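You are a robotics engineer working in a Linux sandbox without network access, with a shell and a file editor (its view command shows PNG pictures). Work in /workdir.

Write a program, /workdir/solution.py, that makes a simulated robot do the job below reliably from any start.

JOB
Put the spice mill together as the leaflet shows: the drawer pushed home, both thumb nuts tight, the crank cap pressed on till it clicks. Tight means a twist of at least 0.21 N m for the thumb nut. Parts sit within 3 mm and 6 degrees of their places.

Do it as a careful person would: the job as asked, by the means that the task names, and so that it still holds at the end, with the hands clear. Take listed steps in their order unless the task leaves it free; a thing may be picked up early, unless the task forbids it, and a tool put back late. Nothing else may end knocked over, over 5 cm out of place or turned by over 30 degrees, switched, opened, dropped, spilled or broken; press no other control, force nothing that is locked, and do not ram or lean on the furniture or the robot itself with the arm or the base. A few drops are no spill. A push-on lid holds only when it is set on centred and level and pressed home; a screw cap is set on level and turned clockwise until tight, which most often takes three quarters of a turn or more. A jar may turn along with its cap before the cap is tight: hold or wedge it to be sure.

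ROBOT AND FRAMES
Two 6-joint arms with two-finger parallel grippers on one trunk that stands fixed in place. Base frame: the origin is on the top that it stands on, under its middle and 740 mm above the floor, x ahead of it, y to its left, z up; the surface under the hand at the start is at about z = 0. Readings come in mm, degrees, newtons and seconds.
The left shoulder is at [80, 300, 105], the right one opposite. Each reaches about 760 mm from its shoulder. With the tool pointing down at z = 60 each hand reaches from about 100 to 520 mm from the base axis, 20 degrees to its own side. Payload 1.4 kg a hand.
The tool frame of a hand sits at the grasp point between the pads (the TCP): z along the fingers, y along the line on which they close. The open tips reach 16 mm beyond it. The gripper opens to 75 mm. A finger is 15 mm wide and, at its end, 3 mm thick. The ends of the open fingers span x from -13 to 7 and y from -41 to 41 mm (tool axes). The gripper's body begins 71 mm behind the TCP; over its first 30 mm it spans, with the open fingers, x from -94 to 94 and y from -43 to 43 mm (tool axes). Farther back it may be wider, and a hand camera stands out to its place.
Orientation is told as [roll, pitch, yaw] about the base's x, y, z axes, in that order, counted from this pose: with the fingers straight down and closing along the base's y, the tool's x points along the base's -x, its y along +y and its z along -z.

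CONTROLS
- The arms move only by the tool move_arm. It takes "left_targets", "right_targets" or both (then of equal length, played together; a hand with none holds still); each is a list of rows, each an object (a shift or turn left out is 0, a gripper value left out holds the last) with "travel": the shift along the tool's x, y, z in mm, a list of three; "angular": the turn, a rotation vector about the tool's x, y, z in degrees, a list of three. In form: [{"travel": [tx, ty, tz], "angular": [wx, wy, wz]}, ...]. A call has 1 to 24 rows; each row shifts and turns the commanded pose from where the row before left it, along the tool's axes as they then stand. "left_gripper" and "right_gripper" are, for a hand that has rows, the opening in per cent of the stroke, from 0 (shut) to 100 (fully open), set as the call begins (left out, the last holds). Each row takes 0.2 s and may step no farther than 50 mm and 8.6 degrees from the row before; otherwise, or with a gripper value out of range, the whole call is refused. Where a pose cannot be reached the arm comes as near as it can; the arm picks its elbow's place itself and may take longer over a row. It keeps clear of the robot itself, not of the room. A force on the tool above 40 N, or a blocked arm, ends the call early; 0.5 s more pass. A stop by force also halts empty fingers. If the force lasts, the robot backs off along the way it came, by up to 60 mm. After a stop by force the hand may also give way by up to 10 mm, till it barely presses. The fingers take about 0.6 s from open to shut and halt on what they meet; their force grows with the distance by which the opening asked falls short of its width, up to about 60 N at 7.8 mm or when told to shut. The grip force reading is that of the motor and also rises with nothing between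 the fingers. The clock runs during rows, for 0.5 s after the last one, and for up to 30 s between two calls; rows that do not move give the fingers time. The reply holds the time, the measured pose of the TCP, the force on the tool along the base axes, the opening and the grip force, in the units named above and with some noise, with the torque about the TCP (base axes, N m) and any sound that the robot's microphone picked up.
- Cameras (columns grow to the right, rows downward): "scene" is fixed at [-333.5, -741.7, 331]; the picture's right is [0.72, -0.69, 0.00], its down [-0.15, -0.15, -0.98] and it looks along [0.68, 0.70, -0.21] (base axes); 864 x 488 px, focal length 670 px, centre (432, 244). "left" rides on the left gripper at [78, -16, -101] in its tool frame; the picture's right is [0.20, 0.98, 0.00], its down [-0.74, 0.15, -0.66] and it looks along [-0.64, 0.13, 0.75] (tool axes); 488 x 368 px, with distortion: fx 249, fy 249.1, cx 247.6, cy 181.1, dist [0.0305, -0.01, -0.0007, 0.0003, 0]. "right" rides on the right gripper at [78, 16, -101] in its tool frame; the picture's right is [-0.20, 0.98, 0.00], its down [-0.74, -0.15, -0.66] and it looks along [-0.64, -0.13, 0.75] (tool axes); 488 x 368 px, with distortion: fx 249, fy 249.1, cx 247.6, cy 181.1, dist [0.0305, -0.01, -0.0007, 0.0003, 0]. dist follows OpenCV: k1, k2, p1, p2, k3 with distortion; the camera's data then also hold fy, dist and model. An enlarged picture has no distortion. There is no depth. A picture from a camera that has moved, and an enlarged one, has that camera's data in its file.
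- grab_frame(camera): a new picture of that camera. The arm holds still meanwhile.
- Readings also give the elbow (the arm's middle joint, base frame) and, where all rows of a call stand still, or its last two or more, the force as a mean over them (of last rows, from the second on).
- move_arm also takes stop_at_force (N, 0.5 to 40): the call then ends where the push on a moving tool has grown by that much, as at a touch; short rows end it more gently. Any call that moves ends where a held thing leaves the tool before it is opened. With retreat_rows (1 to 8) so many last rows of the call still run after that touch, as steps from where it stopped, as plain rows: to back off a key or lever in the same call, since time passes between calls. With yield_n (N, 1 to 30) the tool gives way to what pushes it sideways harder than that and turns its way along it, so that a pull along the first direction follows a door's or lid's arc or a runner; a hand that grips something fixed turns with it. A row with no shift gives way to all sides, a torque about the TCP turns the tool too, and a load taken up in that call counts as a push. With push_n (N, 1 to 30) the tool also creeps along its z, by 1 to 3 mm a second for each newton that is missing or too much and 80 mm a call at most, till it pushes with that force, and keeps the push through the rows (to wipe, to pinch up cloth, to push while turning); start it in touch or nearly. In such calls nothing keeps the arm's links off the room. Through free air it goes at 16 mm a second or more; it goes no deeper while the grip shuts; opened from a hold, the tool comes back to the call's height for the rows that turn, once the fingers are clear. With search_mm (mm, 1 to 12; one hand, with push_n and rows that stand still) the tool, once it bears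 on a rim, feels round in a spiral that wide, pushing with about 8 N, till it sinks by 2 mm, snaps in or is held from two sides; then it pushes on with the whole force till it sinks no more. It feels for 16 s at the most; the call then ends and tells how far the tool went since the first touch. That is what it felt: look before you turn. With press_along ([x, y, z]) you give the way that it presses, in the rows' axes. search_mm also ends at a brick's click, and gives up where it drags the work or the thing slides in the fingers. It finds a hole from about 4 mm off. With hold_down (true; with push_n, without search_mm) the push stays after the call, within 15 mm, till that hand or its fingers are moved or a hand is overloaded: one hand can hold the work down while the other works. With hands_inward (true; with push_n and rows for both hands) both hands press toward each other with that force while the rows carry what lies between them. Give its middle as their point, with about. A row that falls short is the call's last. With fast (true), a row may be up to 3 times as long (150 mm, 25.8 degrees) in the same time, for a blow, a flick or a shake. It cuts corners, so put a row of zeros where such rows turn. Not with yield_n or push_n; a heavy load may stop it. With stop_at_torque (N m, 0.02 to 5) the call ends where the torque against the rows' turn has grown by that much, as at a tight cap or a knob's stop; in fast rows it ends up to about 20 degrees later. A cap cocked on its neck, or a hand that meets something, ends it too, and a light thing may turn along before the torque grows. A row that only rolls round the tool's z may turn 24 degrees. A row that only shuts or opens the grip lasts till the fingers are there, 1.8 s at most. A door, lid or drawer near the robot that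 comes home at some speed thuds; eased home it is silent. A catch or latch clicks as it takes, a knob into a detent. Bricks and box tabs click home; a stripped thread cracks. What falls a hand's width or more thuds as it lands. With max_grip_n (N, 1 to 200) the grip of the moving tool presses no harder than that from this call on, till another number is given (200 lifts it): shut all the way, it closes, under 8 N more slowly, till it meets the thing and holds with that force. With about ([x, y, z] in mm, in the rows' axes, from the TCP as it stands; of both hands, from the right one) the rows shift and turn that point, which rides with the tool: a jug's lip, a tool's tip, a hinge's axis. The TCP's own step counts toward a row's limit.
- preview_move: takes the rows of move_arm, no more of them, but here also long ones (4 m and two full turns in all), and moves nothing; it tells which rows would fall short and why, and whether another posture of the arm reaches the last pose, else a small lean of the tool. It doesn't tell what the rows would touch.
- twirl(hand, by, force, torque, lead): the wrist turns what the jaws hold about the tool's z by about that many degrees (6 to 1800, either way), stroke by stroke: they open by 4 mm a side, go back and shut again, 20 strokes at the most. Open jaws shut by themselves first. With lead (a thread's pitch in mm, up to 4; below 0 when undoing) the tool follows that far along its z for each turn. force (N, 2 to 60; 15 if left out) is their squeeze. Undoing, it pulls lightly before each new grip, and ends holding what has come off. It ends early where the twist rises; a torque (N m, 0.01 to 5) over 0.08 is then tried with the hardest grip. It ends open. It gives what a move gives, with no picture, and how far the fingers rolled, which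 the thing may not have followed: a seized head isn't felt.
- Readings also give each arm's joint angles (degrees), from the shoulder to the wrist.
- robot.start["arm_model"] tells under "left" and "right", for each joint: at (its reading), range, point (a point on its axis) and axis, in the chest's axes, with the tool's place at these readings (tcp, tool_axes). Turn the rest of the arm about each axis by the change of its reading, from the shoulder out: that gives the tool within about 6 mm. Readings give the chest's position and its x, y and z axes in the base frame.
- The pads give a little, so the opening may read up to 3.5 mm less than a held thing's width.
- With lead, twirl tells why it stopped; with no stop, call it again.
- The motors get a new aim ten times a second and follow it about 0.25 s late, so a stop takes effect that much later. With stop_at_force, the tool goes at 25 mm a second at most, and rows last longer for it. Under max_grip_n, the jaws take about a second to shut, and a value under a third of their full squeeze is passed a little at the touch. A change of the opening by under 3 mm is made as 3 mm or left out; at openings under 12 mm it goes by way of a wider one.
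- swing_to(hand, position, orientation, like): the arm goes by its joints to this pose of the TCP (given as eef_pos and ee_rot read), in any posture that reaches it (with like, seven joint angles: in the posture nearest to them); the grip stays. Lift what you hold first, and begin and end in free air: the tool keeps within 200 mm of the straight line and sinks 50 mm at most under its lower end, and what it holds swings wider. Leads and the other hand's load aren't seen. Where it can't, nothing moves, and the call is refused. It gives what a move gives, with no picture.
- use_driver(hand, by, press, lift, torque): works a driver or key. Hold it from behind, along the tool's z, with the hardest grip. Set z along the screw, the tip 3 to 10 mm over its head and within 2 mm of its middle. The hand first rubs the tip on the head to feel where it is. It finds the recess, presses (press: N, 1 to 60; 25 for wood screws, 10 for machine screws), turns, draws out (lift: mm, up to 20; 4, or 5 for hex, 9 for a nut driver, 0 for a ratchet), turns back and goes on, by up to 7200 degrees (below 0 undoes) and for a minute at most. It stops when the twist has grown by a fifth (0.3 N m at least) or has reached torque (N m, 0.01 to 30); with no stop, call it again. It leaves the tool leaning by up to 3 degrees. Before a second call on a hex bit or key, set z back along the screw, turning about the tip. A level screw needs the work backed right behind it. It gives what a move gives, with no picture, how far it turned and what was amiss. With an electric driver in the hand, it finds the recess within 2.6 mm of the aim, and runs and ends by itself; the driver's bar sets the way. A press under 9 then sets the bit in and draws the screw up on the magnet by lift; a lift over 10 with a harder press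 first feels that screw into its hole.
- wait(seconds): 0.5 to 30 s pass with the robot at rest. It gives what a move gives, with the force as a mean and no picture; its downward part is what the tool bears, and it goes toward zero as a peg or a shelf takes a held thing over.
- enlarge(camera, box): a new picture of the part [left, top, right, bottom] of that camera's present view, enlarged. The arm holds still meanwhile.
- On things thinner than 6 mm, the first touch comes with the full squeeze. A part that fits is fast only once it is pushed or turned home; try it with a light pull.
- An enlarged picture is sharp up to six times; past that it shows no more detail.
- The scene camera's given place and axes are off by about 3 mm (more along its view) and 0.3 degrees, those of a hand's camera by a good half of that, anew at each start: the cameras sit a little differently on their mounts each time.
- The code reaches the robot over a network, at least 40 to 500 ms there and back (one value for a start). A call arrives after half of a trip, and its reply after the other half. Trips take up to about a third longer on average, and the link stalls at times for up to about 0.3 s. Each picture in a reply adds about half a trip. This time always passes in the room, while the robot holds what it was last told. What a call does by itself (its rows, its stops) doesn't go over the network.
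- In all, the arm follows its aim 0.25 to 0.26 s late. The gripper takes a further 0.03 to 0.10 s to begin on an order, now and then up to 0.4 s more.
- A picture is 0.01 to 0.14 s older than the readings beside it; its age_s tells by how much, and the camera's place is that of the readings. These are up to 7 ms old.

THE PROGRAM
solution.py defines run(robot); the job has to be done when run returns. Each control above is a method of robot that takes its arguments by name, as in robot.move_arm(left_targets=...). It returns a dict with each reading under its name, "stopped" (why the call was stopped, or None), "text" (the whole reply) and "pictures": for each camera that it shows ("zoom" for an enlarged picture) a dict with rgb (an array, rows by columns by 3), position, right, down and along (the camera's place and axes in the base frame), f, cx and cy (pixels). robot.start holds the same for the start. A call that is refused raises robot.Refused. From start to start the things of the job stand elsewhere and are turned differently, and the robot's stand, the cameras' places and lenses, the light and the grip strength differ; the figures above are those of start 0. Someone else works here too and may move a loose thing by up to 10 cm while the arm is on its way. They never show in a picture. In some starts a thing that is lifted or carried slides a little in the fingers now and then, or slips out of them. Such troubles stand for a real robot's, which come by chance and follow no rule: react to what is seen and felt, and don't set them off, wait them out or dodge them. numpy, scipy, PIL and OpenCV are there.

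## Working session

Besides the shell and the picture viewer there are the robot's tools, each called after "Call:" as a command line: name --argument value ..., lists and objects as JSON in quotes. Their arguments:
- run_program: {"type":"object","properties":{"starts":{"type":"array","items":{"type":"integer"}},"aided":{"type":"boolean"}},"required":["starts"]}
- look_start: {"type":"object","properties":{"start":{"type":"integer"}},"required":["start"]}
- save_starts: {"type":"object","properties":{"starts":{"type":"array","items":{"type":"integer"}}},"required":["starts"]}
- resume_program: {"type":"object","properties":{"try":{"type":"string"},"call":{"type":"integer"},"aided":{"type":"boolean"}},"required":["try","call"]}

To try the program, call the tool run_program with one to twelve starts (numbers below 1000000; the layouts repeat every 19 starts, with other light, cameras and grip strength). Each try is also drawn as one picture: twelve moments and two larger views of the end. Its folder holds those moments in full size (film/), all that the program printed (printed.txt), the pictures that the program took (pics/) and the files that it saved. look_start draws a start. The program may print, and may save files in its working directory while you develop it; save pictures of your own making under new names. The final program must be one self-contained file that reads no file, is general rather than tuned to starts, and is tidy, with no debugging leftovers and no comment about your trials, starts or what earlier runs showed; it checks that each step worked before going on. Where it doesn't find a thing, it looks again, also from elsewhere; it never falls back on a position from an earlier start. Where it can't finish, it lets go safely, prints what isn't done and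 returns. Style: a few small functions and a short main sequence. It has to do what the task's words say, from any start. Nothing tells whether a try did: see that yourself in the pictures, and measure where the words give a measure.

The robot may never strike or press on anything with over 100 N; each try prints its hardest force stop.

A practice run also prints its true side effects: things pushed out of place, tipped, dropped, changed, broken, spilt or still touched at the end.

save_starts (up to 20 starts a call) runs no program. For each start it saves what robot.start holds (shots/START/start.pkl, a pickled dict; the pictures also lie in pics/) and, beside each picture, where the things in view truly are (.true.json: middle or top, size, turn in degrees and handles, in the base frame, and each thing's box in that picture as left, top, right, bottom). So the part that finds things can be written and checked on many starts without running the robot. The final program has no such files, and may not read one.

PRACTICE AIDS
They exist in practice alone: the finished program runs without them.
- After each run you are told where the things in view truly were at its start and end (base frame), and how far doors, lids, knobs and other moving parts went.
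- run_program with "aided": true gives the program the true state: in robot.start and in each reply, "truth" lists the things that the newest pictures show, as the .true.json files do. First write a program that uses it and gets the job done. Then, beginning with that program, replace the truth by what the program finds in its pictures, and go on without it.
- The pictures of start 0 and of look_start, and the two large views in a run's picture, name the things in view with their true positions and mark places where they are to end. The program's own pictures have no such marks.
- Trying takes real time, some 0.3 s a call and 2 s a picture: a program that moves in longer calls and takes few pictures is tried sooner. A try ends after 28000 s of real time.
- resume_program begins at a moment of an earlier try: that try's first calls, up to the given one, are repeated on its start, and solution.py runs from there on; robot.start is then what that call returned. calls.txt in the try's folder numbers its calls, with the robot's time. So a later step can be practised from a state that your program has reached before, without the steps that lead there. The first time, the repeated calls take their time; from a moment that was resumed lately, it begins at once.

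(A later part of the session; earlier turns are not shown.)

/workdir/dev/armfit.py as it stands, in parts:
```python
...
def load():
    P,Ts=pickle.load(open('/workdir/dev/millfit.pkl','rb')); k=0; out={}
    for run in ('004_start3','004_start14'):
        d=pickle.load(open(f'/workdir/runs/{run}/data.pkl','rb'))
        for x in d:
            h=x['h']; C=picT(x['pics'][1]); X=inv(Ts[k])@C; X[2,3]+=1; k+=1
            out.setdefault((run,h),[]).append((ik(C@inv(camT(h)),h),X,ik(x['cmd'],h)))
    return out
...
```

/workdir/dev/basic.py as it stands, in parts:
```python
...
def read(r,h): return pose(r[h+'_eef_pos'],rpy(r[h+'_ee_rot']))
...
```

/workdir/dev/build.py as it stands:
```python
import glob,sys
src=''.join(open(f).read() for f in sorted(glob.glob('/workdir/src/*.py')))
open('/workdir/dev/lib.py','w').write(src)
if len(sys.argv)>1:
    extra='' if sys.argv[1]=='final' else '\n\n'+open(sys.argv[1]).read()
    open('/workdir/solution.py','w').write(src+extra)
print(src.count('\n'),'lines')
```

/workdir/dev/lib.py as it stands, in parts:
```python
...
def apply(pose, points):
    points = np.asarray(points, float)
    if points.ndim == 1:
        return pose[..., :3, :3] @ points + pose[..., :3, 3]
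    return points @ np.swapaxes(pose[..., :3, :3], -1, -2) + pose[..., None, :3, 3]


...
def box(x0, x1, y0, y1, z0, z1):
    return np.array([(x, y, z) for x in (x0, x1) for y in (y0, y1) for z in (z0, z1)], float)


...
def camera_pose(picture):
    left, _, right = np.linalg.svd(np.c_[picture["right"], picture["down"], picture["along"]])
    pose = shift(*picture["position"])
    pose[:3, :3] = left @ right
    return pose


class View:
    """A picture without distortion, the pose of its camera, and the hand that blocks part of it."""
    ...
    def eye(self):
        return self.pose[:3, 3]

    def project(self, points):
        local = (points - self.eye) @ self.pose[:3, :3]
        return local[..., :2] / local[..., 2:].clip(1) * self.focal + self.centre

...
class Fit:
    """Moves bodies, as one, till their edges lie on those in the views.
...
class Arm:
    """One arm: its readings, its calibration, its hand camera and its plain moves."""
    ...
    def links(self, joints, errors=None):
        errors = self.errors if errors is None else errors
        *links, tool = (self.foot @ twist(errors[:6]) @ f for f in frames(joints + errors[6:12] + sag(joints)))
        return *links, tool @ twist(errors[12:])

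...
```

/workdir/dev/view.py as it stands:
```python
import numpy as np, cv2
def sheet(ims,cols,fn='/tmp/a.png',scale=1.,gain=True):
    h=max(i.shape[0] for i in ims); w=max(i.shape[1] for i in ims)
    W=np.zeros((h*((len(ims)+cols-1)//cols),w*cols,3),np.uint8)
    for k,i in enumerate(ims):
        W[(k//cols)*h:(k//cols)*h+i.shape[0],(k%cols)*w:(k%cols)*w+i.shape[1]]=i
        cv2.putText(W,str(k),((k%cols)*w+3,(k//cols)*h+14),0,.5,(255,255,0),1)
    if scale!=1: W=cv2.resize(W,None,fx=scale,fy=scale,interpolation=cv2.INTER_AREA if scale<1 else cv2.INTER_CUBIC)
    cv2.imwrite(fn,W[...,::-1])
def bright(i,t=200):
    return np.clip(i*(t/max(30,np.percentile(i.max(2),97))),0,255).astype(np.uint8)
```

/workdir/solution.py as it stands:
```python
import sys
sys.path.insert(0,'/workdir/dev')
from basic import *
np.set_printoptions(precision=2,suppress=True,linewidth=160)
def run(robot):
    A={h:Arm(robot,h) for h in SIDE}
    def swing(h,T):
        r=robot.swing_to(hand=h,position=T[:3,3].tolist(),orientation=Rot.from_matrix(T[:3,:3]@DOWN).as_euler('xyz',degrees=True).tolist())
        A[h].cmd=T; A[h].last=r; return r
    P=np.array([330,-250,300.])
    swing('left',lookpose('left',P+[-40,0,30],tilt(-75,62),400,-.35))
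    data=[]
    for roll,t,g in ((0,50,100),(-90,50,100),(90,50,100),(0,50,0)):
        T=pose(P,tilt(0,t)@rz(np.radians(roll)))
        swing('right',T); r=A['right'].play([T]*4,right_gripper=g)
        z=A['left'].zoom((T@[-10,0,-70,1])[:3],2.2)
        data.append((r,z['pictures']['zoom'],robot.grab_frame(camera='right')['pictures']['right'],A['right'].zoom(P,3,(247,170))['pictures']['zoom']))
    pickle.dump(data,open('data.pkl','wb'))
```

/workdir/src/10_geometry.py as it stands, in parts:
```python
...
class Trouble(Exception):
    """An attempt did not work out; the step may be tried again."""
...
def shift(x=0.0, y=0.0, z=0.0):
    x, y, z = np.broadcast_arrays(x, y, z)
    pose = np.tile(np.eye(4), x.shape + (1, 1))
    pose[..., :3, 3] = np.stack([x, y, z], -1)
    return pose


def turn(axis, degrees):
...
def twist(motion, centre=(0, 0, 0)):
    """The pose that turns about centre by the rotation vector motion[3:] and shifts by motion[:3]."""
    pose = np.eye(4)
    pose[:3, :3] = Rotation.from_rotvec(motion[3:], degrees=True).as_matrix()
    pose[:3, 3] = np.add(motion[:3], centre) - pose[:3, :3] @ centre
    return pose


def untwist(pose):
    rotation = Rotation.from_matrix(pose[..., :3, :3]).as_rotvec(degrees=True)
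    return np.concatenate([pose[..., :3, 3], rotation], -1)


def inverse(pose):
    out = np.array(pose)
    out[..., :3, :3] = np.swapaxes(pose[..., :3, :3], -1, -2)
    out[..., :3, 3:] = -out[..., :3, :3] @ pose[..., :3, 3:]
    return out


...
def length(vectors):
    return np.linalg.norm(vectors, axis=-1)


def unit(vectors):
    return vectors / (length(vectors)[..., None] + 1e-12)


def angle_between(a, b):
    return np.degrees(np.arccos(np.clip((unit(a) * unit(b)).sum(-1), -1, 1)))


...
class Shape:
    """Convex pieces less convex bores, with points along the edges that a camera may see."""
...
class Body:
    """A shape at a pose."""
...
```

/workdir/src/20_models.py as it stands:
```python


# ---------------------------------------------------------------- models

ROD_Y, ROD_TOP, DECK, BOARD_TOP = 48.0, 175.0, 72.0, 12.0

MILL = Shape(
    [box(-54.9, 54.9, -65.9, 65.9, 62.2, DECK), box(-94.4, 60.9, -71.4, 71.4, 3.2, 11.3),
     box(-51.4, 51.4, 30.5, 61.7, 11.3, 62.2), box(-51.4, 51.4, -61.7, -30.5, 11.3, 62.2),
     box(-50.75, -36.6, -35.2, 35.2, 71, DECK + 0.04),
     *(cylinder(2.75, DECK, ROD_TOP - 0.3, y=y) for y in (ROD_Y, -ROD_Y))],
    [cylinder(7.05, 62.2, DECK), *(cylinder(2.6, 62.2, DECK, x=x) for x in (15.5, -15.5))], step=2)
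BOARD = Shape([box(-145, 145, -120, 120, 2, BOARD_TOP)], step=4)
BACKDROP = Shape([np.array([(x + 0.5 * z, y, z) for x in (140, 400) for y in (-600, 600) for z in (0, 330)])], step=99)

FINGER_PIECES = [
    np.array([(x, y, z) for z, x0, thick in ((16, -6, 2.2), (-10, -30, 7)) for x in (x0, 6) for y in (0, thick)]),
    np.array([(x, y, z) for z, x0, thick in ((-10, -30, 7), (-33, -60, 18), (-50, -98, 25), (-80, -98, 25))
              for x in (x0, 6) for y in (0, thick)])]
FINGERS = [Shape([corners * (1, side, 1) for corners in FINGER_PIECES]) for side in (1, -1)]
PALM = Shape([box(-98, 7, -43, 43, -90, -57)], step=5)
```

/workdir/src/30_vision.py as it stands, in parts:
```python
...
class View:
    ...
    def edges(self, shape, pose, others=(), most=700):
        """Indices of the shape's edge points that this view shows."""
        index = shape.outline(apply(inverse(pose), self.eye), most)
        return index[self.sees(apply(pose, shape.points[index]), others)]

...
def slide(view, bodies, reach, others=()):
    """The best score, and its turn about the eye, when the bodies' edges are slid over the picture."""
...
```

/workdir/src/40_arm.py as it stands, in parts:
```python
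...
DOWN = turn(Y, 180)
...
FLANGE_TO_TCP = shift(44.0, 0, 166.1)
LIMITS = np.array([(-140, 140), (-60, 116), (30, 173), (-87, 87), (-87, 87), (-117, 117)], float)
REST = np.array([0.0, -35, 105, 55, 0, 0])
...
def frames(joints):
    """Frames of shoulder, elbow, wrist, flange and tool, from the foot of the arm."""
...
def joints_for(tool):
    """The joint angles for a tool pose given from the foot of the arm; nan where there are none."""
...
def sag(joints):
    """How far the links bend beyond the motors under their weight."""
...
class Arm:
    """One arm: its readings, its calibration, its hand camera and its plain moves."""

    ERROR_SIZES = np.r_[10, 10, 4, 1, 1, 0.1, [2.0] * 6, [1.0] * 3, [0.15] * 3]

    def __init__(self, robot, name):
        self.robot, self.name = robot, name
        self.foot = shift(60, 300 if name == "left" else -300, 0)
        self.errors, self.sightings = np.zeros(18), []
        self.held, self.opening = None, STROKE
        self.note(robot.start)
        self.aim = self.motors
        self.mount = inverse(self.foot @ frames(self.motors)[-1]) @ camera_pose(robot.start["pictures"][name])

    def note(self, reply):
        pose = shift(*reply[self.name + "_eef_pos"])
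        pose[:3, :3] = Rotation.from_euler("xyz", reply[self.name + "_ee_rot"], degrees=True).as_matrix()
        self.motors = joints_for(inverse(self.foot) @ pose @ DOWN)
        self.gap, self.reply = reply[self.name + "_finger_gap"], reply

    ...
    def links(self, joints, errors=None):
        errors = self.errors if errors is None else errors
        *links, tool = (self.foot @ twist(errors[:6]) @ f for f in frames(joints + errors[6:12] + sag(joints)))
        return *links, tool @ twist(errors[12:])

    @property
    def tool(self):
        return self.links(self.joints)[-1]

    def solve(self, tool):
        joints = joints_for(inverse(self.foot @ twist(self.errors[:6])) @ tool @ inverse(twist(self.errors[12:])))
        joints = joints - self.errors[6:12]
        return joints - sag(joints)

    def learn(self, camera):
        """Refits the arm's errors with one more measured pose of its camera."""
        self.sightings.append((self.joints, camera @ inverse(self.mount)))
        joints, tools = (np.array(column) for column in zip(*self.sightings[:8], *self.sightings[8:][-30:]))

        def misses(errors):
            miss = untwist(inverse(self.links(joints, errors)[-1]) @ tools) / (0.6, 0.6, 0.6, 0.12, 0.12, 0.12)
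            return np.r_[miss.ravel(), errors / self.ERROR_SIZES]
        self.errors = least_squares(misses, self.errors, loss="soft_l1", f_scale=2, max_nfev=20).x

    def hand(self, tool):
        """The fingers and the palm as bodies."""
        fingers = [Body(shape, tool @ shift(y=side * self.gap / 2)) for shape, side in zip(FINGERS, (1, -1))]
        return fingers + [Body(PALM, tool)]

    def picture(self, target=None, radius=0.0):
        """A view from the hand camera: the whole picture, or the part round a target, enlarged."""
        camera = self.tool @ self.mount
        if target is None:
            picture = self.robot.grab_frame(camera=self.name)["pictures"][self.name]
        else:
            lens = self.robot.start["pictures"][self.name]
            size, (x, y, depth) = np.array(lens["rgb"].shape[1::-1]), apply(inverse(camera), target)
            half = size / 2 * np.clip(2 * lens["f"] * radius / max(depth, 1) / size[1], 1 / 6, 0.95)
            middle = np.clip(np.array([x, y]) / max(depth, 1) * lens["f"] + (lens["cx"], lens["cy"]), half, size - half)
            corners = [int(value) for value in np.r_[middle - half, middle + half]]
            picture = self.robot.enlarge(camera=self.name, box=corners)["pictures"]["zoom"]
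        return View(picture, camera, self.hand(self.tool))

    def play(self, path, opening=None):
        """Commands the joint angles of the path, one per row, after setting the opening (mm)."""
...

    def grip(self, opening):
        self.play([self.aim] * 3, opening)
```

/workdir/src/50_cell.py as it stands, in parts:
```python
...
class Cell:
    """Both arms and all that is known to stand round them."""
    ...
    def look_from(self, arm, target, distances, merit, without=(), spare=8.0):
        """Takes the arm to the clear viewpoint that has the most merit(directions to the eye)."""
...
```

```bash
cd /workdir; cat > /tmp/v.py <<'E'
import sys,pickle; sys.path.insert(0,'dev')
from view import *
ims=[]
for s in [0,2,8,11,13,17]:
    st=pickle.load(open(f'shots/{s}/start.pkl','rb'))
    print(s,st['left_eef_pos'],st['left_ee_rot'],st['right_eef_pos'],st['right_ee_rot'])
    ims+= [bright(st['pictures'][c]['rgb'])[::-1,::-1] for c in ('left','right')]
sheet(ims,4,'/tmp/a.png',0.8)
for s in range(19):
    st=pickle.load(open(f'shots/{s}/start.pkl','rb'))
    print(s,st['left_eef_pos'],st['right_eef_pos'],np.round(st['pictures']['scene']['position']))
E
python3 /tmp/v.py; cat runs/004_start14/solution.py; cat dev/armfit.py | head -50
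```

```text
0 [305.0, 296.6, 121.3] [-0.2, 0.1, 0.1] [397.2, -295.9, 123.8] [0.4, 1.0, -0.1]
2 [396.3, 295.6, 121.1] [-0.4, 0.4, 0.1] [397.4, -295.4, 124.3] [0.5, 0.9, 0.0]
8 [397.8, 295.4, 118.0] [-0.4, 0.1, 0.0] [161.5, -541.3, 128.9] [-0.5, 0.2, -0.1]
11 [396.6, 296.2, 121.0] [-0.3, 0.4, 0.2] [395.6, -296.1, 124.7] [0.4, 1.2, 0.1]
13 [396.2, 296.0, 120.9] [-0.3, 0.5, 0.1] [181.6, -532.5, 123.8] [-0.4, 0.3, -0.1]
17 [397.2, 294.9, 119.6] [-0.5, 0.3, 0.0] [397.8, -295.3, 124.1] [0.4, 0.9, 0.0]
0 [305.0, 296.6, 121.3] [397.2, -295.9, 123.8] [-334. -742.  331.]
1 [396.0, 295.8, 121.3] [396.7, -295.7, 124.1] [-548. -671.  919.]
2 [396.3, 295.6, 121.1] [397.4, -295.4, 124.3] [-266.  223. 1422.]
3 [394.7, 296.0, 125.4] [225.6, -507.0, 124.0] [  37.  -17. 1127.]
4 [397.1, 295.0, 120.9] [397.1, -295.5, 124.4] [-412. -718.  340.]
5 [398.3, 295.3, 121.4] [396.6, -296.1, 124.2] [-124.  968.  433.]
6 [395.8, 296.1, 121.0] [397.2, -296.0, 124.4] [-176.  330. 1398.]
7 [396.4, 295.4, 120.7] [396.6, -295.7, 124.2] [ -583. -1009.   428.]
8 [397.8, 295.4, 118.0] [161.5, -541.3, 128.9] [ -701. -1083.   454.]
9 [396.2, 295.3, 126.6] [161.1, -541.8, 128.8] [-350.  574.  547.]
10 [397.7, 295.0, 115.2] [160.4, -540.5, 128.7] [ -347. -1218.   730.]
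11 [396.6, 296.2, 121.0] [395.6, -296.1, 124.7] [  35.  104. 1113.]
12 [303.9, 295.7, 126.9] [396.3, -296.2, 124.7] [-457. -933.  574.]
13 [396.2, 296.0, 120.9] [181.6, -532.5, 123.8] [-852. 1146.  605.]
14 [396.1, 295.7, 121.3] [397.6, -295.4, 124.4] [  -48. -1257.   496.]
15 [398.3, 295.3, 128.5] [398.3, -295.4, 124.4] [ 55. 962. 405.]
16 [396.1, 295.3, 121.2] [397.4, -295.8, 124.1] [  -83. -1154.   414.]
17 [397.2, 294.9, 119.6] [397.8, -295.3, 124.1] [-366. -767.  334.]
18 [396.9, 295.5, 121.7] [392.3, -296.1, 125.7] [-502. -844.  665.]
import sys
sys.path.insert(0,'/workdir/dev')
from basic import *
def run(robot):
    rng=np.random.default_rng(int(abs(robot.start['pictures']['scene']['position']).sum()))
    M=np.array([385,-40,90.])
    data=[]
    for h in SIDE:
        a=Arm(robot,h); s=SIDE[h]
        home=fk([0,-10,100,60,0,0],h); a.go(home)
        n=0
        while n<45:
            R=tilt(-s*45+rng.uniform(-100,100),rng.uniform(0,55))@rz(np.radians(rng.uniform(-25,25)))
            T=lookpose(h,M,R,rng.uniform(220,380),rng.uniform(-.45,-.2))
            q=ik(T,h)
            if margin(q)<3: continue
            q0=ik(a.cmd,h); ok=True
            for t in np.linspace(0,1,15):
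                X=fk(q0+(q-q0)*t,h)
                for p in ([0,40,16],[0,-40,16],[95,0,-100],[-94,40,-71],[-94,-40,-71]):
                    w=(X@np.r_[p,1])[:3]
                    if w[2]<(205 if np.hypot(*(w-M)[:2])<110 else 175 if w[1]>110 else 115 if w[1]<-170 or w[0]>290 else 50) or w[0]>490: ok=False
            if not ok: continue
            r=a.goq(q); r=a.play([a.cmd])
            g=robot.grab_frame(camera=h)
            z=a.zoom(M,2)
            data.append(dict(h=h,cmd=a.cmd,r={k:v for k,v in r.items() if k!='pictures'},pics=[g['pictures'][h],z['pictures']['zoom']]))
            n+=1
        a.go(home)
        pickle.dump(a.log,open(f'log_{h}.pkl','wb'))
    pickle.dump(data,open('data.pkl','wb'))
import sys; sys.path.insert(0,'/workdir/dev')
from vis0 import *
from scipy.optimize import least_squares
np.set_printoptions(precision=2,suppress=True,linewidth=170)
def chain(q,h):
    a=np.radians(q); b=np.array([60,300.*SIDE[h],105]); R1=rz(a[0]); y=R1[:,1]
    p1=b+R1@[20,0,0]; p2=p1+R1@ry(a[1])@[0,0,L1]; p3=p2+R1@ry(a[1]+a[2]-BEND)@[0,0,L2]
    R=R1@ry(a[1]+a[2]+a[3]); p4=p3+R@[0,0,L3]; R5=R@rx(-a[4])@rz(-a[5])
    return np.array([b,p1,p2,p3,p4,p4]),np.array([[0,0,1],y,y,y,-R[:,0],-R5[:,2]]),pose(p4+R5@[OFF,0,L4],R5)
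def torque(q,h):
    P,A,T=chain(q,h)
    ms=[(1.47,(P[1]+P[2])/2,2),(.98,(P[2]+P[3])/2,3),(.47,(P[3]+P[4])/2,4),(.4,P[4]+T[:3,2]*15,5),(.6,apply(T,np.array([-35,0,-85.])),6)]
    t=np.zeros(6)
    for m,c,k in ms:
        for j in range(k): t[j]+=np.cross(c-P[j],[0,0,-9.81*m])@A[j]/1000
    return t
def load():
    P,Ts=pickle.load(open('/workdir/dev/millfit.pkl','rb')); k=0; out={}
    for run in ('004_start3','004_start14'):
        d=pickle.load(open(f'/workdir/runs/{run}/data.pkl','rb'))
        for x in d:
            h=x['h']; C=picT(x['pics'][1]); X=inv(Ts[k])@C; X[2,3]+=1; k+=1
            out.setdefault((run,h),[]).append((ik(C@inv(camT(h)),h),X,ik(x['cmd'],h)))
    return out
if __name__=='__main__':
  D=load(); pickle.dump(D,open('/workdir/dev/armdata.pkl','wb'))
  for (run,h),L in D.items():
    tau=np.array([torque(q,h) for q,X,c in L]); M=pose([387.5,-40,0],np.eye(3))
    print(run,h)
    for mode in ('off','off+k','off+k+b','off+k+b+base'):
        def res(p):
            r=[]
            for (q,X,c),t in zip(L,tau):
                qq=q+p[:6]+('k' in mode)*p[12:18]*t+('+b' in mode)*p[18:24]*np.tanh(t/.05)
                E=inv(fk(qq,h)@camT(h)@twist(np.r_[p[6:9],np.radians(p[9:12])],np.zeros(3)))@twist(np.r_[p[24:27],np.radians(p[27:30])]*('base' in mode),M[:3,3])@M@X
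                r.append(np.r_[E[:3,3],Rot.from_matrix(E[:3,:3]).as_rotvec(degrees=True)*4])
            return np.r_[np.ravel(r),p/np.r_[[3]*6,[2]*3,[.2]*3,[2]*6,[1]*6,[3]*3,[1]*3]*.4]
        s=least_squares(res,np.zeros(30),loss='soft_l1'); p=s.x; r=s.fun[:-30].reshape(-1,6)
        print(' ',mode,'rms',r.std(0)/[1,1,1,4,4,4],'off',p[:6],'cam',p[6:12])
        if 'k' in mode: print('     k',p[12:18],'b',p[18:24],'base',p[24:])
```

View /tmp/a.png

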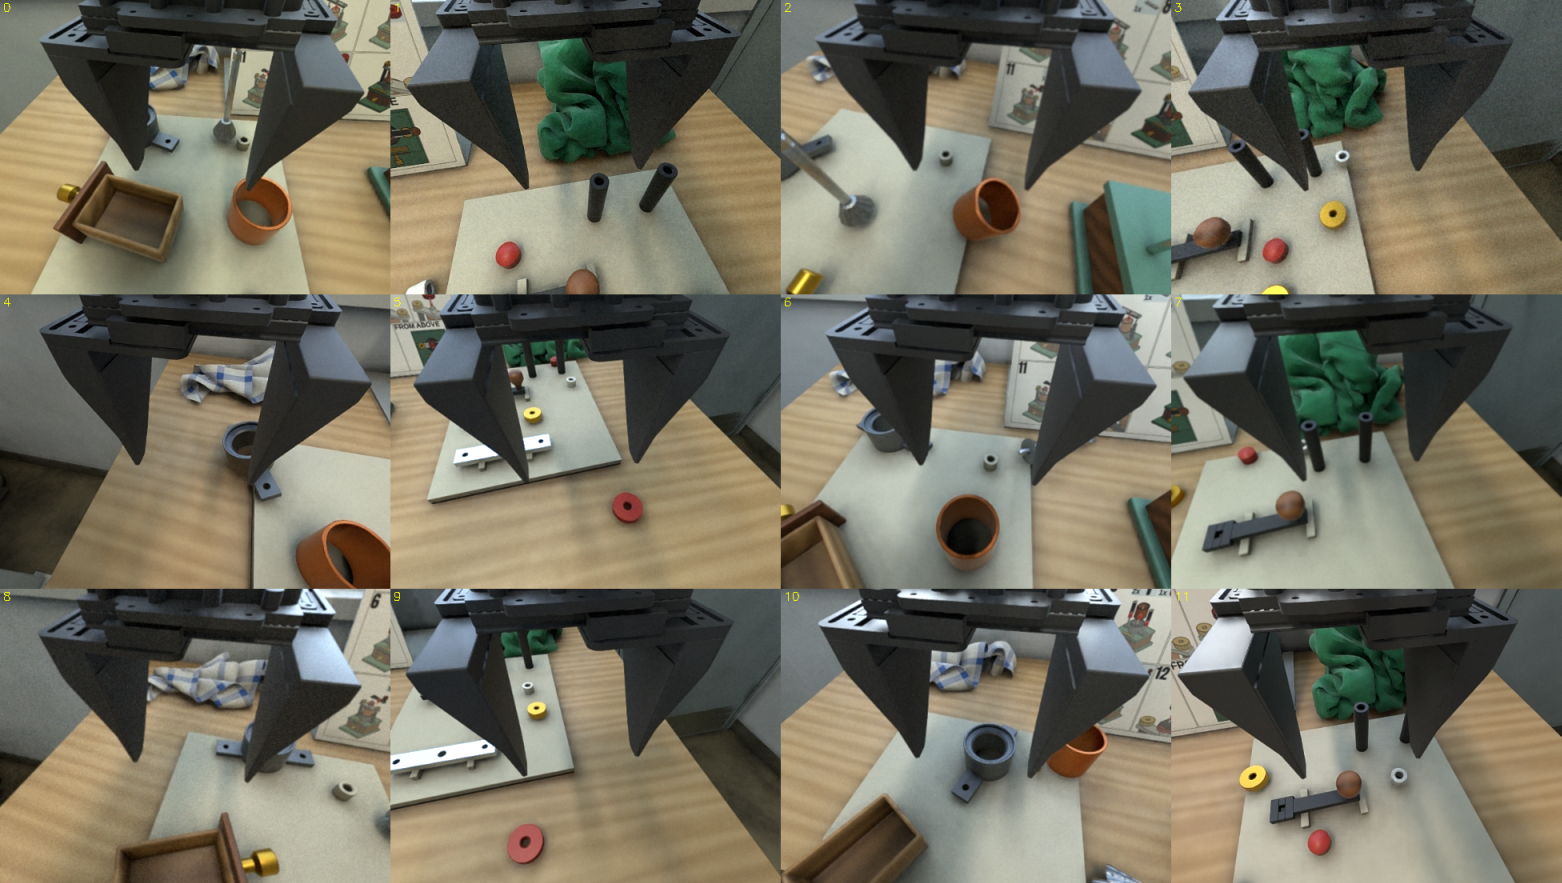

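```bash
cd /workdir; cat > /tmp/v.py <<'E'
import sys,pickle; sys.path.insert(0,'dev')
from view import *
from lib import *
import json
np.set_printoptions(precision=1,suppress=True,linewidth=170)
for q in ([0,-35,105,55,0,0],[0,-20,80,65,0,0],[0,-10,70,65,0,0],[0,-30,85,60,0,0],[0,0,60,70,0,0]):
    class R: start=pickle.load(open('shots/2/start.pkl','rb'))
    a=Arm(R,'left'); T=a.links(np.array(q,float))[-1]; C=T@a.mount
    print(q,T[:3,3],C[:3,3],C[:3,2]*10)
for run in ('004_start3','004_start14'):
    d=pickle.load(open(f'runs/{run}/data.pkl','rb'))
    P,Ts=pickle.load(open('/workdir/dev/millfit.pkl','rb'))
    for k in range(0,90,11):
        x=d[k]; T=Ts[k+(90 if run.endswith('14') else 0)]
        v=View(x['pics'][1],camera_pose(x['pics'][1]))
        uv=v.project(apply(T,np.array([[20,20,72],[-80,0,11.]]))).astype(int).clip(0,360)
        print(run,k,[v.rgb[u[1],u[0]] for u in uv])
E
python3 /tmp/v.py; cat dev/cal0.py; grep -n "swing_to" -r runs/*/solution.py dev/basic.py | head
```

```text
[0, -35, 105, 55, 0, 0] [308.8 300.  284.5] [181.5 283.9 280.9] [9.9 1.3 0.8]
[0, -20, 80, 65, 0, 0] [342.9 300.  350.7] [215.6 283.9 347.2] [9.9 1.3 0.8]
[0, -10, 70, 65, 0, 0] [387.6 300.  362.3] [260.3 283.9 358.9] [9.9 1.3 0.8]
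[0, -30, 85, 60, 0, 0] [313. 300. 379.] [188.2 283.9 353.3] [9.6 1.3 2.5]
[0, 0, 60, 70, 0, 0] [417.8 300.  351.8] [290.7 283.9 359.7] [ 9.9  1.3 -0. ]
004_start3 0 [array([ 75, 102,  91], dtype=uint8), array([ 7, 12,  9], dtype=uint8)]
004_start3 11 [array([ 72, 101,  86], dtype=uint8), array([58, 77, 61], dtype=uint8)]
004_start3 22 [array([63, 61, 45], dtype=uint8), array([47, 62, 47], dtype=uint8)]
004_start3 33 [array([ 76, 103,  95], dtype=uint8), array([30, 42, 31], dtype=uint8)]
004_start3 44 [array([71, 96, 88], dtype=uint8), array([43, 57, 44], dtype=uint8)]
004_start3 55 [array([ 75, 101,  95], dtype=uint8), array([52, 68, 53], dtype=uint8)]
004_start3 66 [array([71, 97, 90], dtype=uint8), array([35, 48, 37], dtype=uint8)]
004_start3 77 [array([ 73, 101,  90], dtype=uint8), array([51, 68, 57], dtype=uint8)]
004_start3 88 [array([ 84, 112, 106], dtype=uint8), array([26, 33, 24], dtype=uint8)]
004_start14 0 [array([ 72, 104, 104], dtype=uint8), array([22, 33, 25], dtype=uint8)]
004_start14 11 [array([ 75, 110, 110], dtype=uint8), array([43, 61, 51], dtype=uint8)]
004_start14 22 [array([ 72, 105, 104], dtype=uint8), array([43, 64, 54], dtype=uint8)]
004_start14 33 [array([48, 68, 60], dtype=uint8), array([49, 73, 60], dtype=uint8)]
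004_start14 44 [array([63, 63, 49], dtype=uint8), array([53, 74, 63], dtype=uint8)]
004_start14 55 [array([ 77, 109, 107], dtype=uint8), array([47, 67, 56], dtype=uint8)]
004_start14 66 [array([ 81, 110, 108], dtype=uint8), array([35, 51, 40], dtype=uint8)]
004_start14 77 [array([ 82, 111, 115], dtype=uint8), array([40, 58, 47], dtype=uint8)]
004_start14 88 [array([ 89, 123, 121], dtype=uint8), array([53, 76, 63], dtype=uint8)]
from armfit import *
exec(open('/workdir/dev/armfit3.py').read().split('for (run,h)')[0].split('\n',1)[1])
def calib(run,h):
    L=D[(run,h)]; Q=np.array([l[0] for l in L]); X=np.array([l[1] for l in L]); M=pose([387.5,-40,0],np.eye(3))
    sg=np.tile([1]*3+[1.5]*3,(7,1)); sg[6]=[1.5]*3+[.2]*3; sg[0,:3]=8; sig=sg.ravel()
    def res(p):
        E=inv(gfk(Q,h,p.reshape(7,6)))@M@X
        return np.r_[np.c_[E[:,:3,3],Rot.from_matrix(E[:,:3,:3]).as_rotvec(degrees=True)*4].ravel(),p/sig*.4]
    e=least_squares(res,np.zeros(42),loss='soft_l1').x.reshape(7,6)
    return lambda C:gfk(ik(C@inv(camT(h)),h)[None],h,e)[0]
runs/006_start3/solution.py:8:        r=robot.swing_to(hand=h,position=T[:3,3].tolist(),orientation=Rot.from_matrix(T[:3,:3]@DOWN).as_euler('xyz',degrees=True).tolist())
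runs/007_start14/solution.py:8:        r=robot.swing_to(hand=h,position=T[:3,3].tolist(),orientation=Rot.from_matrix(T[:3,:3]@DOWN).as_euler('xyz',degrees=True).tolist())
runs/008_start14/solution.py:8:        r=robot.swing_to(hand=h,position=T[:3,3].tolist(),orientation=Rot.from_matrix(T[:3,:3]@DOWN).as_euler('xyz',degrees=True).tolist())
```

```bash
cd /workdir; python3 - <<'E'
import re
s=open('src/40_arm.py').read()
s=s.replace('''        self.mount = inverse(self.foot @ frames(self.motors)[-1]) @ camera_pose(robot.start["pictures"][name])
''','''        self.lens = robot.start["pictures"][name]
        self.mount = self.given_mount = inverse(self.tool) @ self.links(self.joints)[-1]
        self.mount = self.given_mount = inverse(self.foot @ frames(self.motors)[-1]) @ camera_pose(self.lens)
''').replace('''        self.mount = self.given_mount = inverse(self.tool) @ self.links(self.joints)[-1]
''','')
s=s.replace('''        *links, tool = (self.foot @ twist(errors[:6]) @ f for f in frames(joints + errors[6:12] + sag(joints)))
        return *links, tool @ twist(errors[12:])
''','''        foot = self.foot @ twist(errors[:6])
        return [foot @ frame for frame in frames(joints + errors[6:12] + sag(joints))]
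''')
s=s.replace('''        joints = joints_for(inverse(self.foot @ twist(self.errors[:6])) @ tool @ inverse(twist(self.errors[12:])))
        joints = joints - self.errors[6:12]
''','''        joints = joints_for(inverse(self.foot @ twist(self.errors[:6])) @ tool) - self.errors[6:12]
''')
a=s.index('    def learn'); b=s.index('    def hand')
s=s[:a]+'''    def learn(self, camera):
        """Refits the errors of the arm and of its camera's mount with one more measured camera pose."""
        self.sightings.append((self.joints, camera))
        joints, cameras = (np.array(column) for column in zip(*self.sightings))

        def misses(errors):
            expected = self.links(joints, errors)[-1] @ self.given_mount @ twist(errors[12:])
            miss = untwist(inverse(expected) @ cameras) / (0.6, 0.6, 0.6, 0.12, 0.12, 0.12)
            return np.r_[miss.ravel(), errors / self.ERROR_SIZES]
        self.errors = least_squares(misses, self.errors, loss="soft_l1", f_scale=2, max_nfev=30).x
        self.mount = self.given_mount @ twist(self.errors[12:])

'''+s[b:]
s=s.replace('''            lens = self.robot.start["pictures"][self.name]
''','''            lens = self.lens
''')
s=s.replace('''    def grip(self, opening):''','''    def reset_aim(self, joints):
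        """Commands these joint angles outright, so that the aim is known exactly."""
        pose = self.foot @ frames(joints)[-1] @ DOWN
        self.note(self.robot.swing_to(hand=self.name, position=pose[:3, 3].tolist(), orientation=Rotation.from_matrix(
            pose[:3, :3]).as_euler("xyz", degrees=True).tolist()))
        self.aim = joints

    def grip(self, opening):''')
s=s.replace("LIMITS = np.array([(-140, 140), (-60, 116),","LIMITS = np.array([(-140, 140), (-52, 116),")
s=s.replace("[1.0] * 3, [0.15] * 3]","[1.2] * 3, [0.15] * 3]")
open('src/40_arm.py','w').write(s)
s=open('src/20_models.py').read()
s=s.replace("box(-145, 145, -120, 120, 2, BOARD_TOP)","box(-120, 120, -145, 145, 2, BOARD_TOP)")
s=s.replace("BACKDROP =","UNSEEN = Shape([box(110, 600, -750, 750, 0, 150)], step=99)\nBACKDROP =")
open('src/20_models.py','w').write(s)
E
cat > src/60_calibrate.py <<'E'


# ---------------------------------------------------------------- calibration

def rise(arm):
    """Lifts the hand straight up, tilting it as far as the wrist needs, and shuts the fingers."""
    path = [arm.solve(shift(z=h) @ twist((0, 0, 0, *(-0.3 * h * frames(arm.aim)[0][:3, 1])), arm.tool[:3, 3]) @ arm.tool)
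            for h in np.linspace(25, 125, 5)]
    arm.play(path)
    arm.reset_aim(path[-1])
    arm.grip(0)


def top_view(view, height, low, high, scale):
    """The picture laid on a level plane: its colours, their points, and where the camera sees it."""
    points = np.stack([*np.meshgrid(*(np.arange(a, b, scale) for a, b in zip(low, high)), indexing="ij")], -1)
    points = np.dstack([points, np.full(points.shape[:2], height)])
    return cv2.remap(view.rgb, view.project(points).astype(np.float32), None, cv2.INTER_LINEAR), points


def sight_mill(view, pose, reach):
    """Fits the mill body in one view from a rough pose. Gives the score and the fitted pose."""
    body = Body(MILL, pose)
    rolls = [twist(np.r_[0, 0, 0, roll * unit(body.middle - view.eye)], view.eye) for roll in (0, -2.5, 2.5, -5, 5)]
    starts = [(*slide(view, [Body(MILL, roll @ pose)], reach), roll) for roll in rolls[:1 if reach < 20 else 5]]
    _, slid, roll = max(starts, key=lambda start: start[0])
    pose = slid @ roll @ pose
    fit = Fit([view], [Body(MILL, pose)], apply(pose, MILL.middle), [15] * 3 + [4] * 3, (8, 6, 4, 3, 2, 1.5, 1, 1))
    return fit.score, fit.motion @ pose


def mill_guesses(view):
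    """Poses of the mill body under the largest green patches of the view."""
    colours, points = top_view(view, DECK, (150, -450), (560, 450), 4)
    red, green, blue = np.moveaxis(colours + 4.0, -1, 0)
    share = cv2.blur(((green > 1.17 * red) & (green > 0.85 * blue) & (blue > 0.9 * red)) * 1.0, (35, 31))
    for _ in range(3):
        best = np.unravel_index(share.argmax(), share.shape)
        if share[best] < 0.3:
            return
        plateau = (share > 0.93 * share[best]) & (length(points - points[best]) < 90)
        share[length(points - points[best]) < 90] = 0
        yield shift(*points[plateau].mean(0)[:2])


def find_mill(cell):
    for arm, y in [(arm, y) for y in (0, -150, 150) for arm in cell.arms]:
        cell.look_from(arm, np.array([370.0, y, DECK]), (330, 420), lambda way: way[:, 2], spare=25)
        view = arm.picture()
        for guess in mill_guesses(view):
            for yaw in (0, -15, 15, -30, 30):
                score, pose = sight_mill(view, guess @ turn(Z, yaw), 24)
                if score > 0.3:
                    centre = apply(pose, (0, 0, DECK))
                    centre = view.eye + (centre - view.eye) * (DECK - view.eye[2]) / (centre[2] - view.eye[2])
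                    cell.mill = Body(MILL, shift(*centre[:2]) @ turn(Z, np.degrees(np.arctan2(pose[1, 0], pose[0, 0]))))
                    cell.fixtures.append(Body(BACKDROP, cell.mill.pose))
                    return
    raise Trouble("the mill body is not to be seen")


def calibrate(cell, arm, wanted=8):
    """Learns the arm's errors from views of the mill body out of many directions."""
    middle, ways = apply(cell.mill.pose, (-10, 0, 80)), []

    def novelty(way):
        return np.min([angle_between(way, old) / 40 for old in ways] + [1 + way[:, 2]], 0)

    for _ in range(2 * wanted):
        known = len(arm.sightings) > 1
        cell.look_from(arm, middle, (230, 330) if known else (290, 380), novelty, spare=12 if known else 25)
        view = arm.picture(middle, 105 if known else 135)
        ways.append(unit(view.eye - middle))
        score, pose = sight_mill(view, cell.mill.pose, 14 if known else 44)
        if score > 0.3:
            arm.learn(cell.mill.pose @ inverse(pose) @ view.pose)
        if len(arm.sightings) == wanted:
            return
    raise Trouble(f"the {arm.name} arm could not be calibrated")
E
cat > dev/dbg.py <<'E'
import numpy as np, cv2, pickle, time
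from view import *
np.set_printoptions(precision=2,suppress=True,linewidth=170)
def overlay(L,view,bodies,scale=1,others=(),col=(255,0,255),im=None):
    if im is None:
        im=bright(view.rgb); im=cv2.resize(im,None,fx=scale,fy=scale,interpolation=cv2.INTER_CUBIC)
    for b in bodies:
        i=view.edges(b.shape,b.pose,[o for o in list(bodies)+list(others) if o is not b])
        if len(i):
            for u in (view.project(L.apply(b.pose,b.shape.points[i]))+.5)*scale-.5: 
                x,y=int(round(u[0])),int(round(u[1]))
                if 0<=x<im.shape[1] and 0<=y<im.shape[0]: im[y,x]=col
    return im
def up(view,im):
    return np.ascontiguousarray(im[::-1,::-1]) if view.pose[2,1]>0 else im
def label(im,t):
    im=np.ascontiguousarray(im); cv2.putText(im,t,(3,im.shape[0]-6),0,.45,(255,255,0),1); return im
E
cat > dev/t1.py <<'E'
def run(robot):
    import sys,time,types; sys.path.insert(0,'/workdir/dev')
    import dbg
    L=types.SimpleNamespace(**globals())
    ims=[]; old=globals()['sight_mill']
    def sm(view,pose,reach):
        s,p=old(view,pose,reach); d=untwist(inverse(pose)@p)
        print('sight',round(s,2),d); ims.append(dbg.label(dbg.up(view,dbg.overlay(L,view,[Body(MILL,p)])),f'{s:.2f}')); return s,p
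    globals()['sight_mill']=sm
    t=time.process_time()
    cell=Cell(robot)
    try:
        for arm in cell.arms: rise(arm)
        cell.fixtures=[Body(UNSEEN,np.eye(4))]
        find_mill(cell); print('mill',untwist(cell.mill.pose))
        for arm in cell.arms:
            calibrate(cell,arm); print(arm.errors)
            j,c=(np.array(x) for x in zip(*arm.sightings)); print('rms',untwist(inverse(arm.links(j)[-1]@arm.mount)@c).std(0))
    finally:
        print('cpu',time.process_time()-t, 'clock',cell.arms[1].reply['clock'])
        dbg.sheet(ims,5,'cal.png',.7)
E
python3 dev/build.py dev/t1.py
```

```text
753 lines
```

Call:
run_program --starts '[8,15]'

```text
start 8: the program ran to its end; ended at 73 s after 42 calls; force stops 0; side effects: none; picture: runs/009_start8/film.png
truly, at the start (base frame, mm): spice drawer middle [257.0, 170.0, 35.0], turned -79.0 degrees; brass bush middle [210.0, -37.0, 9.0], turned 72.0 degrees; burr shaft middle [507.0, 0.0, 78.0], turned -19.0 degrees; ring burr middle [483.0, 241.0, 28.0], turned -158.0 degrees; copper hopper middle [377.0, 167.0, 36.0], turned 94.0 degrees; black pillar middle [473.0, -510.0, 48.0], turned -90.0 degrees; black pillar middle [473.0, -570.0, 48.0], turned -90.0 degrees; bridge bar middle [273.0, -460.0, 24.0], turned -90.0 degrees; white spacer middle [420.0, -580.0, 19.0], turned 27.0 degrees; red grind ring middle [166.0, -594.0, 5.0], turned -82.0 degrees; mill crank middle [408.0, -450.0, 41.0], turned -90.0 degrees; thumb nut middle [350.0, -409.0, 19.0], turned 67.0 degrees; thumb nut middle [339.0, -501.0, 19.0], turned 138.0 degrees; red crank cap middle [508.0, -562.0, 21.0], turned -64.0 degrees; cream burr board middle [373.0, 110.0, 14.0], turned -90.0 degrees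; cream parts board middle [373.0, -490.0, 13.0], turned -90.0 degrees
truly, at the end (base frame, mm): spice drawer middle [257.0, 170.0, 35.0], turned -79.0 degrees; brass bush middle [210.0, -37.0, 9.0], turned 72.0 degrees; burr shaft middle [507.0, 0.0, 78.0], turned -19.0 degrees; ring burr middle [483.0, 241.0, 28.0], turned -158.0 degrees; copper hopper middle [377.0, 167.0, 36.0], turned 94.0 degrees; black pillar middle [473.0, -510.0, 48.0], turned -90.0 degrees; black pillar middle [473.0, -570.0, 48.0], turned -90.0 degrees; bridge bar middle [273.0, -460.0, 24.0], turned -90.0 degrees; white spacer middle [420.0, -580.0, 19.0], turned 27.0 degrees; red grind ring middle [166.0, -594.0, 5.0], turned -82.0 degrees; mill crank middle [408.0, -450.0, 41.0], turned -90.0 degrees; thumb nut middle [350.0, -409.0, 19.0], turned 67.0 degrees; thumb nut middle [339.0, -501.0, 19.0], turned 138.0 degrees; red crank cap middle [508.0, -562.0, 21.0], turned -64.0 degrees; mill body middle [371.0, -190.0, 87.0], turned -90.0 degrees; cream burr board middle [373.0, 110.0, 14.0], turned -90.0 degrees
sight 0.74 [  6.6  -12.39  -1.41  -0.01  -0.7    1.66]
mill [ 395.84 -186.7     0.      0.      0.      1.66]
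sight 0.73 [-4.7  -9.06  3.59 -0.47 -2.   -1.76]
sight 0.71 [-8.35 -8.03 14.71 -2.9   0.67  0.52]
sight 0.7 [-2.09  1.32 -1.29 -0.01 -0.09 -0.4 ]
sight 0.66 [-2.24  0.64 -0.09  0.29  0.14 -0.07]
sight 0.68 [ 0.16 -1.29  0.41 -0.14 -0.18  0.  ]
sight 0.68 [ 0.08 -1.17 -0.22  0.18 -0.08 -0.05]
sight 0.69 [ 0.39  0.63  0.31  0.12 -0.13  0.19]
sight 0.67 [-0.52  0.83 -0.24  0.18  0.18  0.15]
[ 9.61 -5.32 -3.67  0.18 -0.85  0.    2.01 -0.07  0.22  2.79 -1.03 -0.2   0.95 -0.61  1.25 -0.24  0.05  0.  ]
rms [0.62 0.46 0.48 0.13 0.08 0.09]
sight 0.67 [-4.99 -4.39 -6.81 -0.36 -1.45  0.03]
sight 0.71 [-1.69 -1.4   1.15 -1.14  1.36 -0.22]
sight 0.77 [-8.92 -0.73 -0.88 -0.2   1.22  0.31]
sight 0.65 [-0.75 -2.11 -0.15  0.08 -0.01 -0.03]
sight 0.7 [-0.44  0.34  0.02  0.31  0.09 -0.02]
sight 0.73 [-0.47  1.51  0.3   0.46  0.    0.27]
sight 0.71 [-0.69  0.97 -0.12  0.13  0.24 -0.07]
sight 0.67 [-0.33  1.12  0.23  0.44  0.53  0.14]
[ 14.89 -11.61  -0.54  -0.27  -0.7    0.     2.13   0.46  -0.7    0.62   0.25  -2.52   0.78  -1.37  -2.13  -0.11  -0.2   -0.2 ]
rms [1.38 0.53 0.4  0.15 0.24 0.17]
cpu 6.6412423380000005 clock 72.7

start 15: the program ran to its end; ended at 54 s after 40 calls; force stops 0; side effects: none; picture: runs/009_start15/film.png
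truly, at the start (base frame, mm): spice drawer middle [349.0, 449.0, 35.0], turned -117.0 degrees; brass bush middle [246.0, 278.0, 11.0], turned -178.0 degrees; burr shaft middle [507.0, 353.0, 78.0], turned -162.0 degrees; ring burr middle [510.0, 442.0, 31.0], turned 10.0 degrees; copper hopper middle [418.0, 272.0, 32.0], turned -20.0 degrees; black pillar middle [473.0, -210.0, 48.0], turned -90.0 degrees; black pillar middle [473.0, -270.0, 48.0], turned -90.0 degrees; bridge bar middle [273.0, -160.0, 24.0], turned -90.0 degrees; white spacer middle [330.0, -304.0, 19.0], turned 75.0 degrees; red grind ring middle [194.0, -119.0, 5.0], turned 145.0 degrees; mill crank middle [408.0, -150.0, 41.0], turned -90.0 degrees; thumb nut middle [318.0, -189.0, 19.0], turned 64.0 degrees; red crank cap middle [443.0, -213.0, 21.0], turned -91.0 degrees; cream parts board middle [373.0, -190.0, 13.0], turned -90.0 degrees; cream burr board middle [381.0, 409.0, 14.0], turned -92.0 degrees; mill body middle [371.0, 110.0, 87.0], turned -90.0 degrees
truly, at the end (base frame, mm): spice drawer middle [349.0, 449.0, 35.0], turned -117.0 degrees; brass bush middle [246.0, 278.0, 11.0], turned -178.0 degrees; burr shaft middle [507.0, 353.0, 78.0], turned -162.0 degrees; ring burr middle [510.0, 442.0, 31.0], turned 10.0 degrees; copper hopper middle [418.0, 272.0, 32.0], turned -20.0 degrees; black pillar middle [473.0, -210.0, 48.0], turned -90.0 degrees; black pillar middle [473.0, -270.0, 48.0], turned -90.0 degrees; bridge bar middle [273.0, -160.0, 24.0], turned -90.0 degrees; white spacer middle [330.0, -304.0, 19.0], turned 75.0 degrees; red grind ring middle [194.0, -119.0, 5.0], turned 145.0 degrees; mill crank middle [408.0, -150.0, 41.0], turned -90.0 degrees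; thumb nut middle [318.0, -189.0, 19.0], turned 64.0 degrees; thumb nut middle [379.0, -33.0, 7.0], turned -45.0 degrees; red crank cap middle [443.0, -213.0, 21.0], turned -91.0 degrees; mill body middle [371.0, 110.0, 87.0], turned -90.0 degrees; cream burr board middle [381.0, 409.0, 14.0], turned -92.0 degrees
sight 0.23 [32.16  6.61 16.36 -1.98 -2.97  1.75]
sight 0.22 [28.18 15.35  4.17 -2.15 -0.98  9.49]
sight 0.22 [ 39.89 -15.02  16.74  -3.23  -1.46   1.94]
sight 0.29 [ 19.46 -31.36  19.86  -8.96  -2.23  -1.59]
sight 0.19 [ -0.32 -10.88  12.36  -2.23  -0.15  -0.5 ]
sight 0.65 [ 18.9    0.12 -11.57   1.83   1.7   -3.37]
mill [379.13 116.76   0.     0.     0.    -3.34]
sight 0.64 [-11.2   -6.79 -13.09   1.11   3.29  -0.58]
sight 0.64 [  7.85  23.05 -14.4    4.55   0.74   0.26]
sight 0.68 [-1.09  4.02 -2.99  0.33  0.24 -0.12]
sight 0.69 [-1.5   2.25  0.68 -0.    0.22 -0.07]
sight 0.68 [ 0.31 -1.17  1.15 -0.2   0.38 -0.12]
sight 0.67 [-0.3  -0.26 -0.41  0.1   0.09 -0.03]
sight 0.66 [ 0.04 -0.05 -0.32 -0.07  0.25 -0.1 ]
sight 0.6 [ 0.44  0.07  0.43  0.11 -0.15  0.07]
[-16.    29.29   0.24   0.07  -0.48  -0.01  -2.96   0.13  -0.83  -4.5   -0.58   4.51  -0.88   0.65   1.94  -0.29   0.05   0.05]
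rms [0.53 0.52 0.31 0.07 0.13 0.04]
sight 0.67 [ 8.18 10.36 11.31  2.63 -0.75  4.87]
sight 0.64 [-6.8   4.77  2.56  2.86 -0.2   0.87]
sight 0.65 [-0.82 -0.75 -0.27  0.02 -0.69 -0.2 ]
sight 0.67 [ 1.24 -0.96  0.23 -0.21 -0.38  0.03]
sight 0.67 [-1.21  0.93  0.06  0.15  0.24  0.02]
sight 0.67 [-0.72  0.05 -1.08  0.    0.14 -0.13]
sight 0.65 [ 0.02 -0.22 -0.16  0.02  0.14  0.01]
sight 0.71 [ 0.07  1.08  0.69 -0.15 -0.03 -0.17]
[-20.72  26.3   -3.22  -0.17  -0.84  -0.01  -2.94   0.46  -0.4    2.83  -1.55  -1.48  -0.65  -0.56   0.13  -0.08  -0.02   0.02]
rms [0.67 0.42 0.3  0.08 0.17 0.11]
cpu 7.132667222 clock 54.4
```

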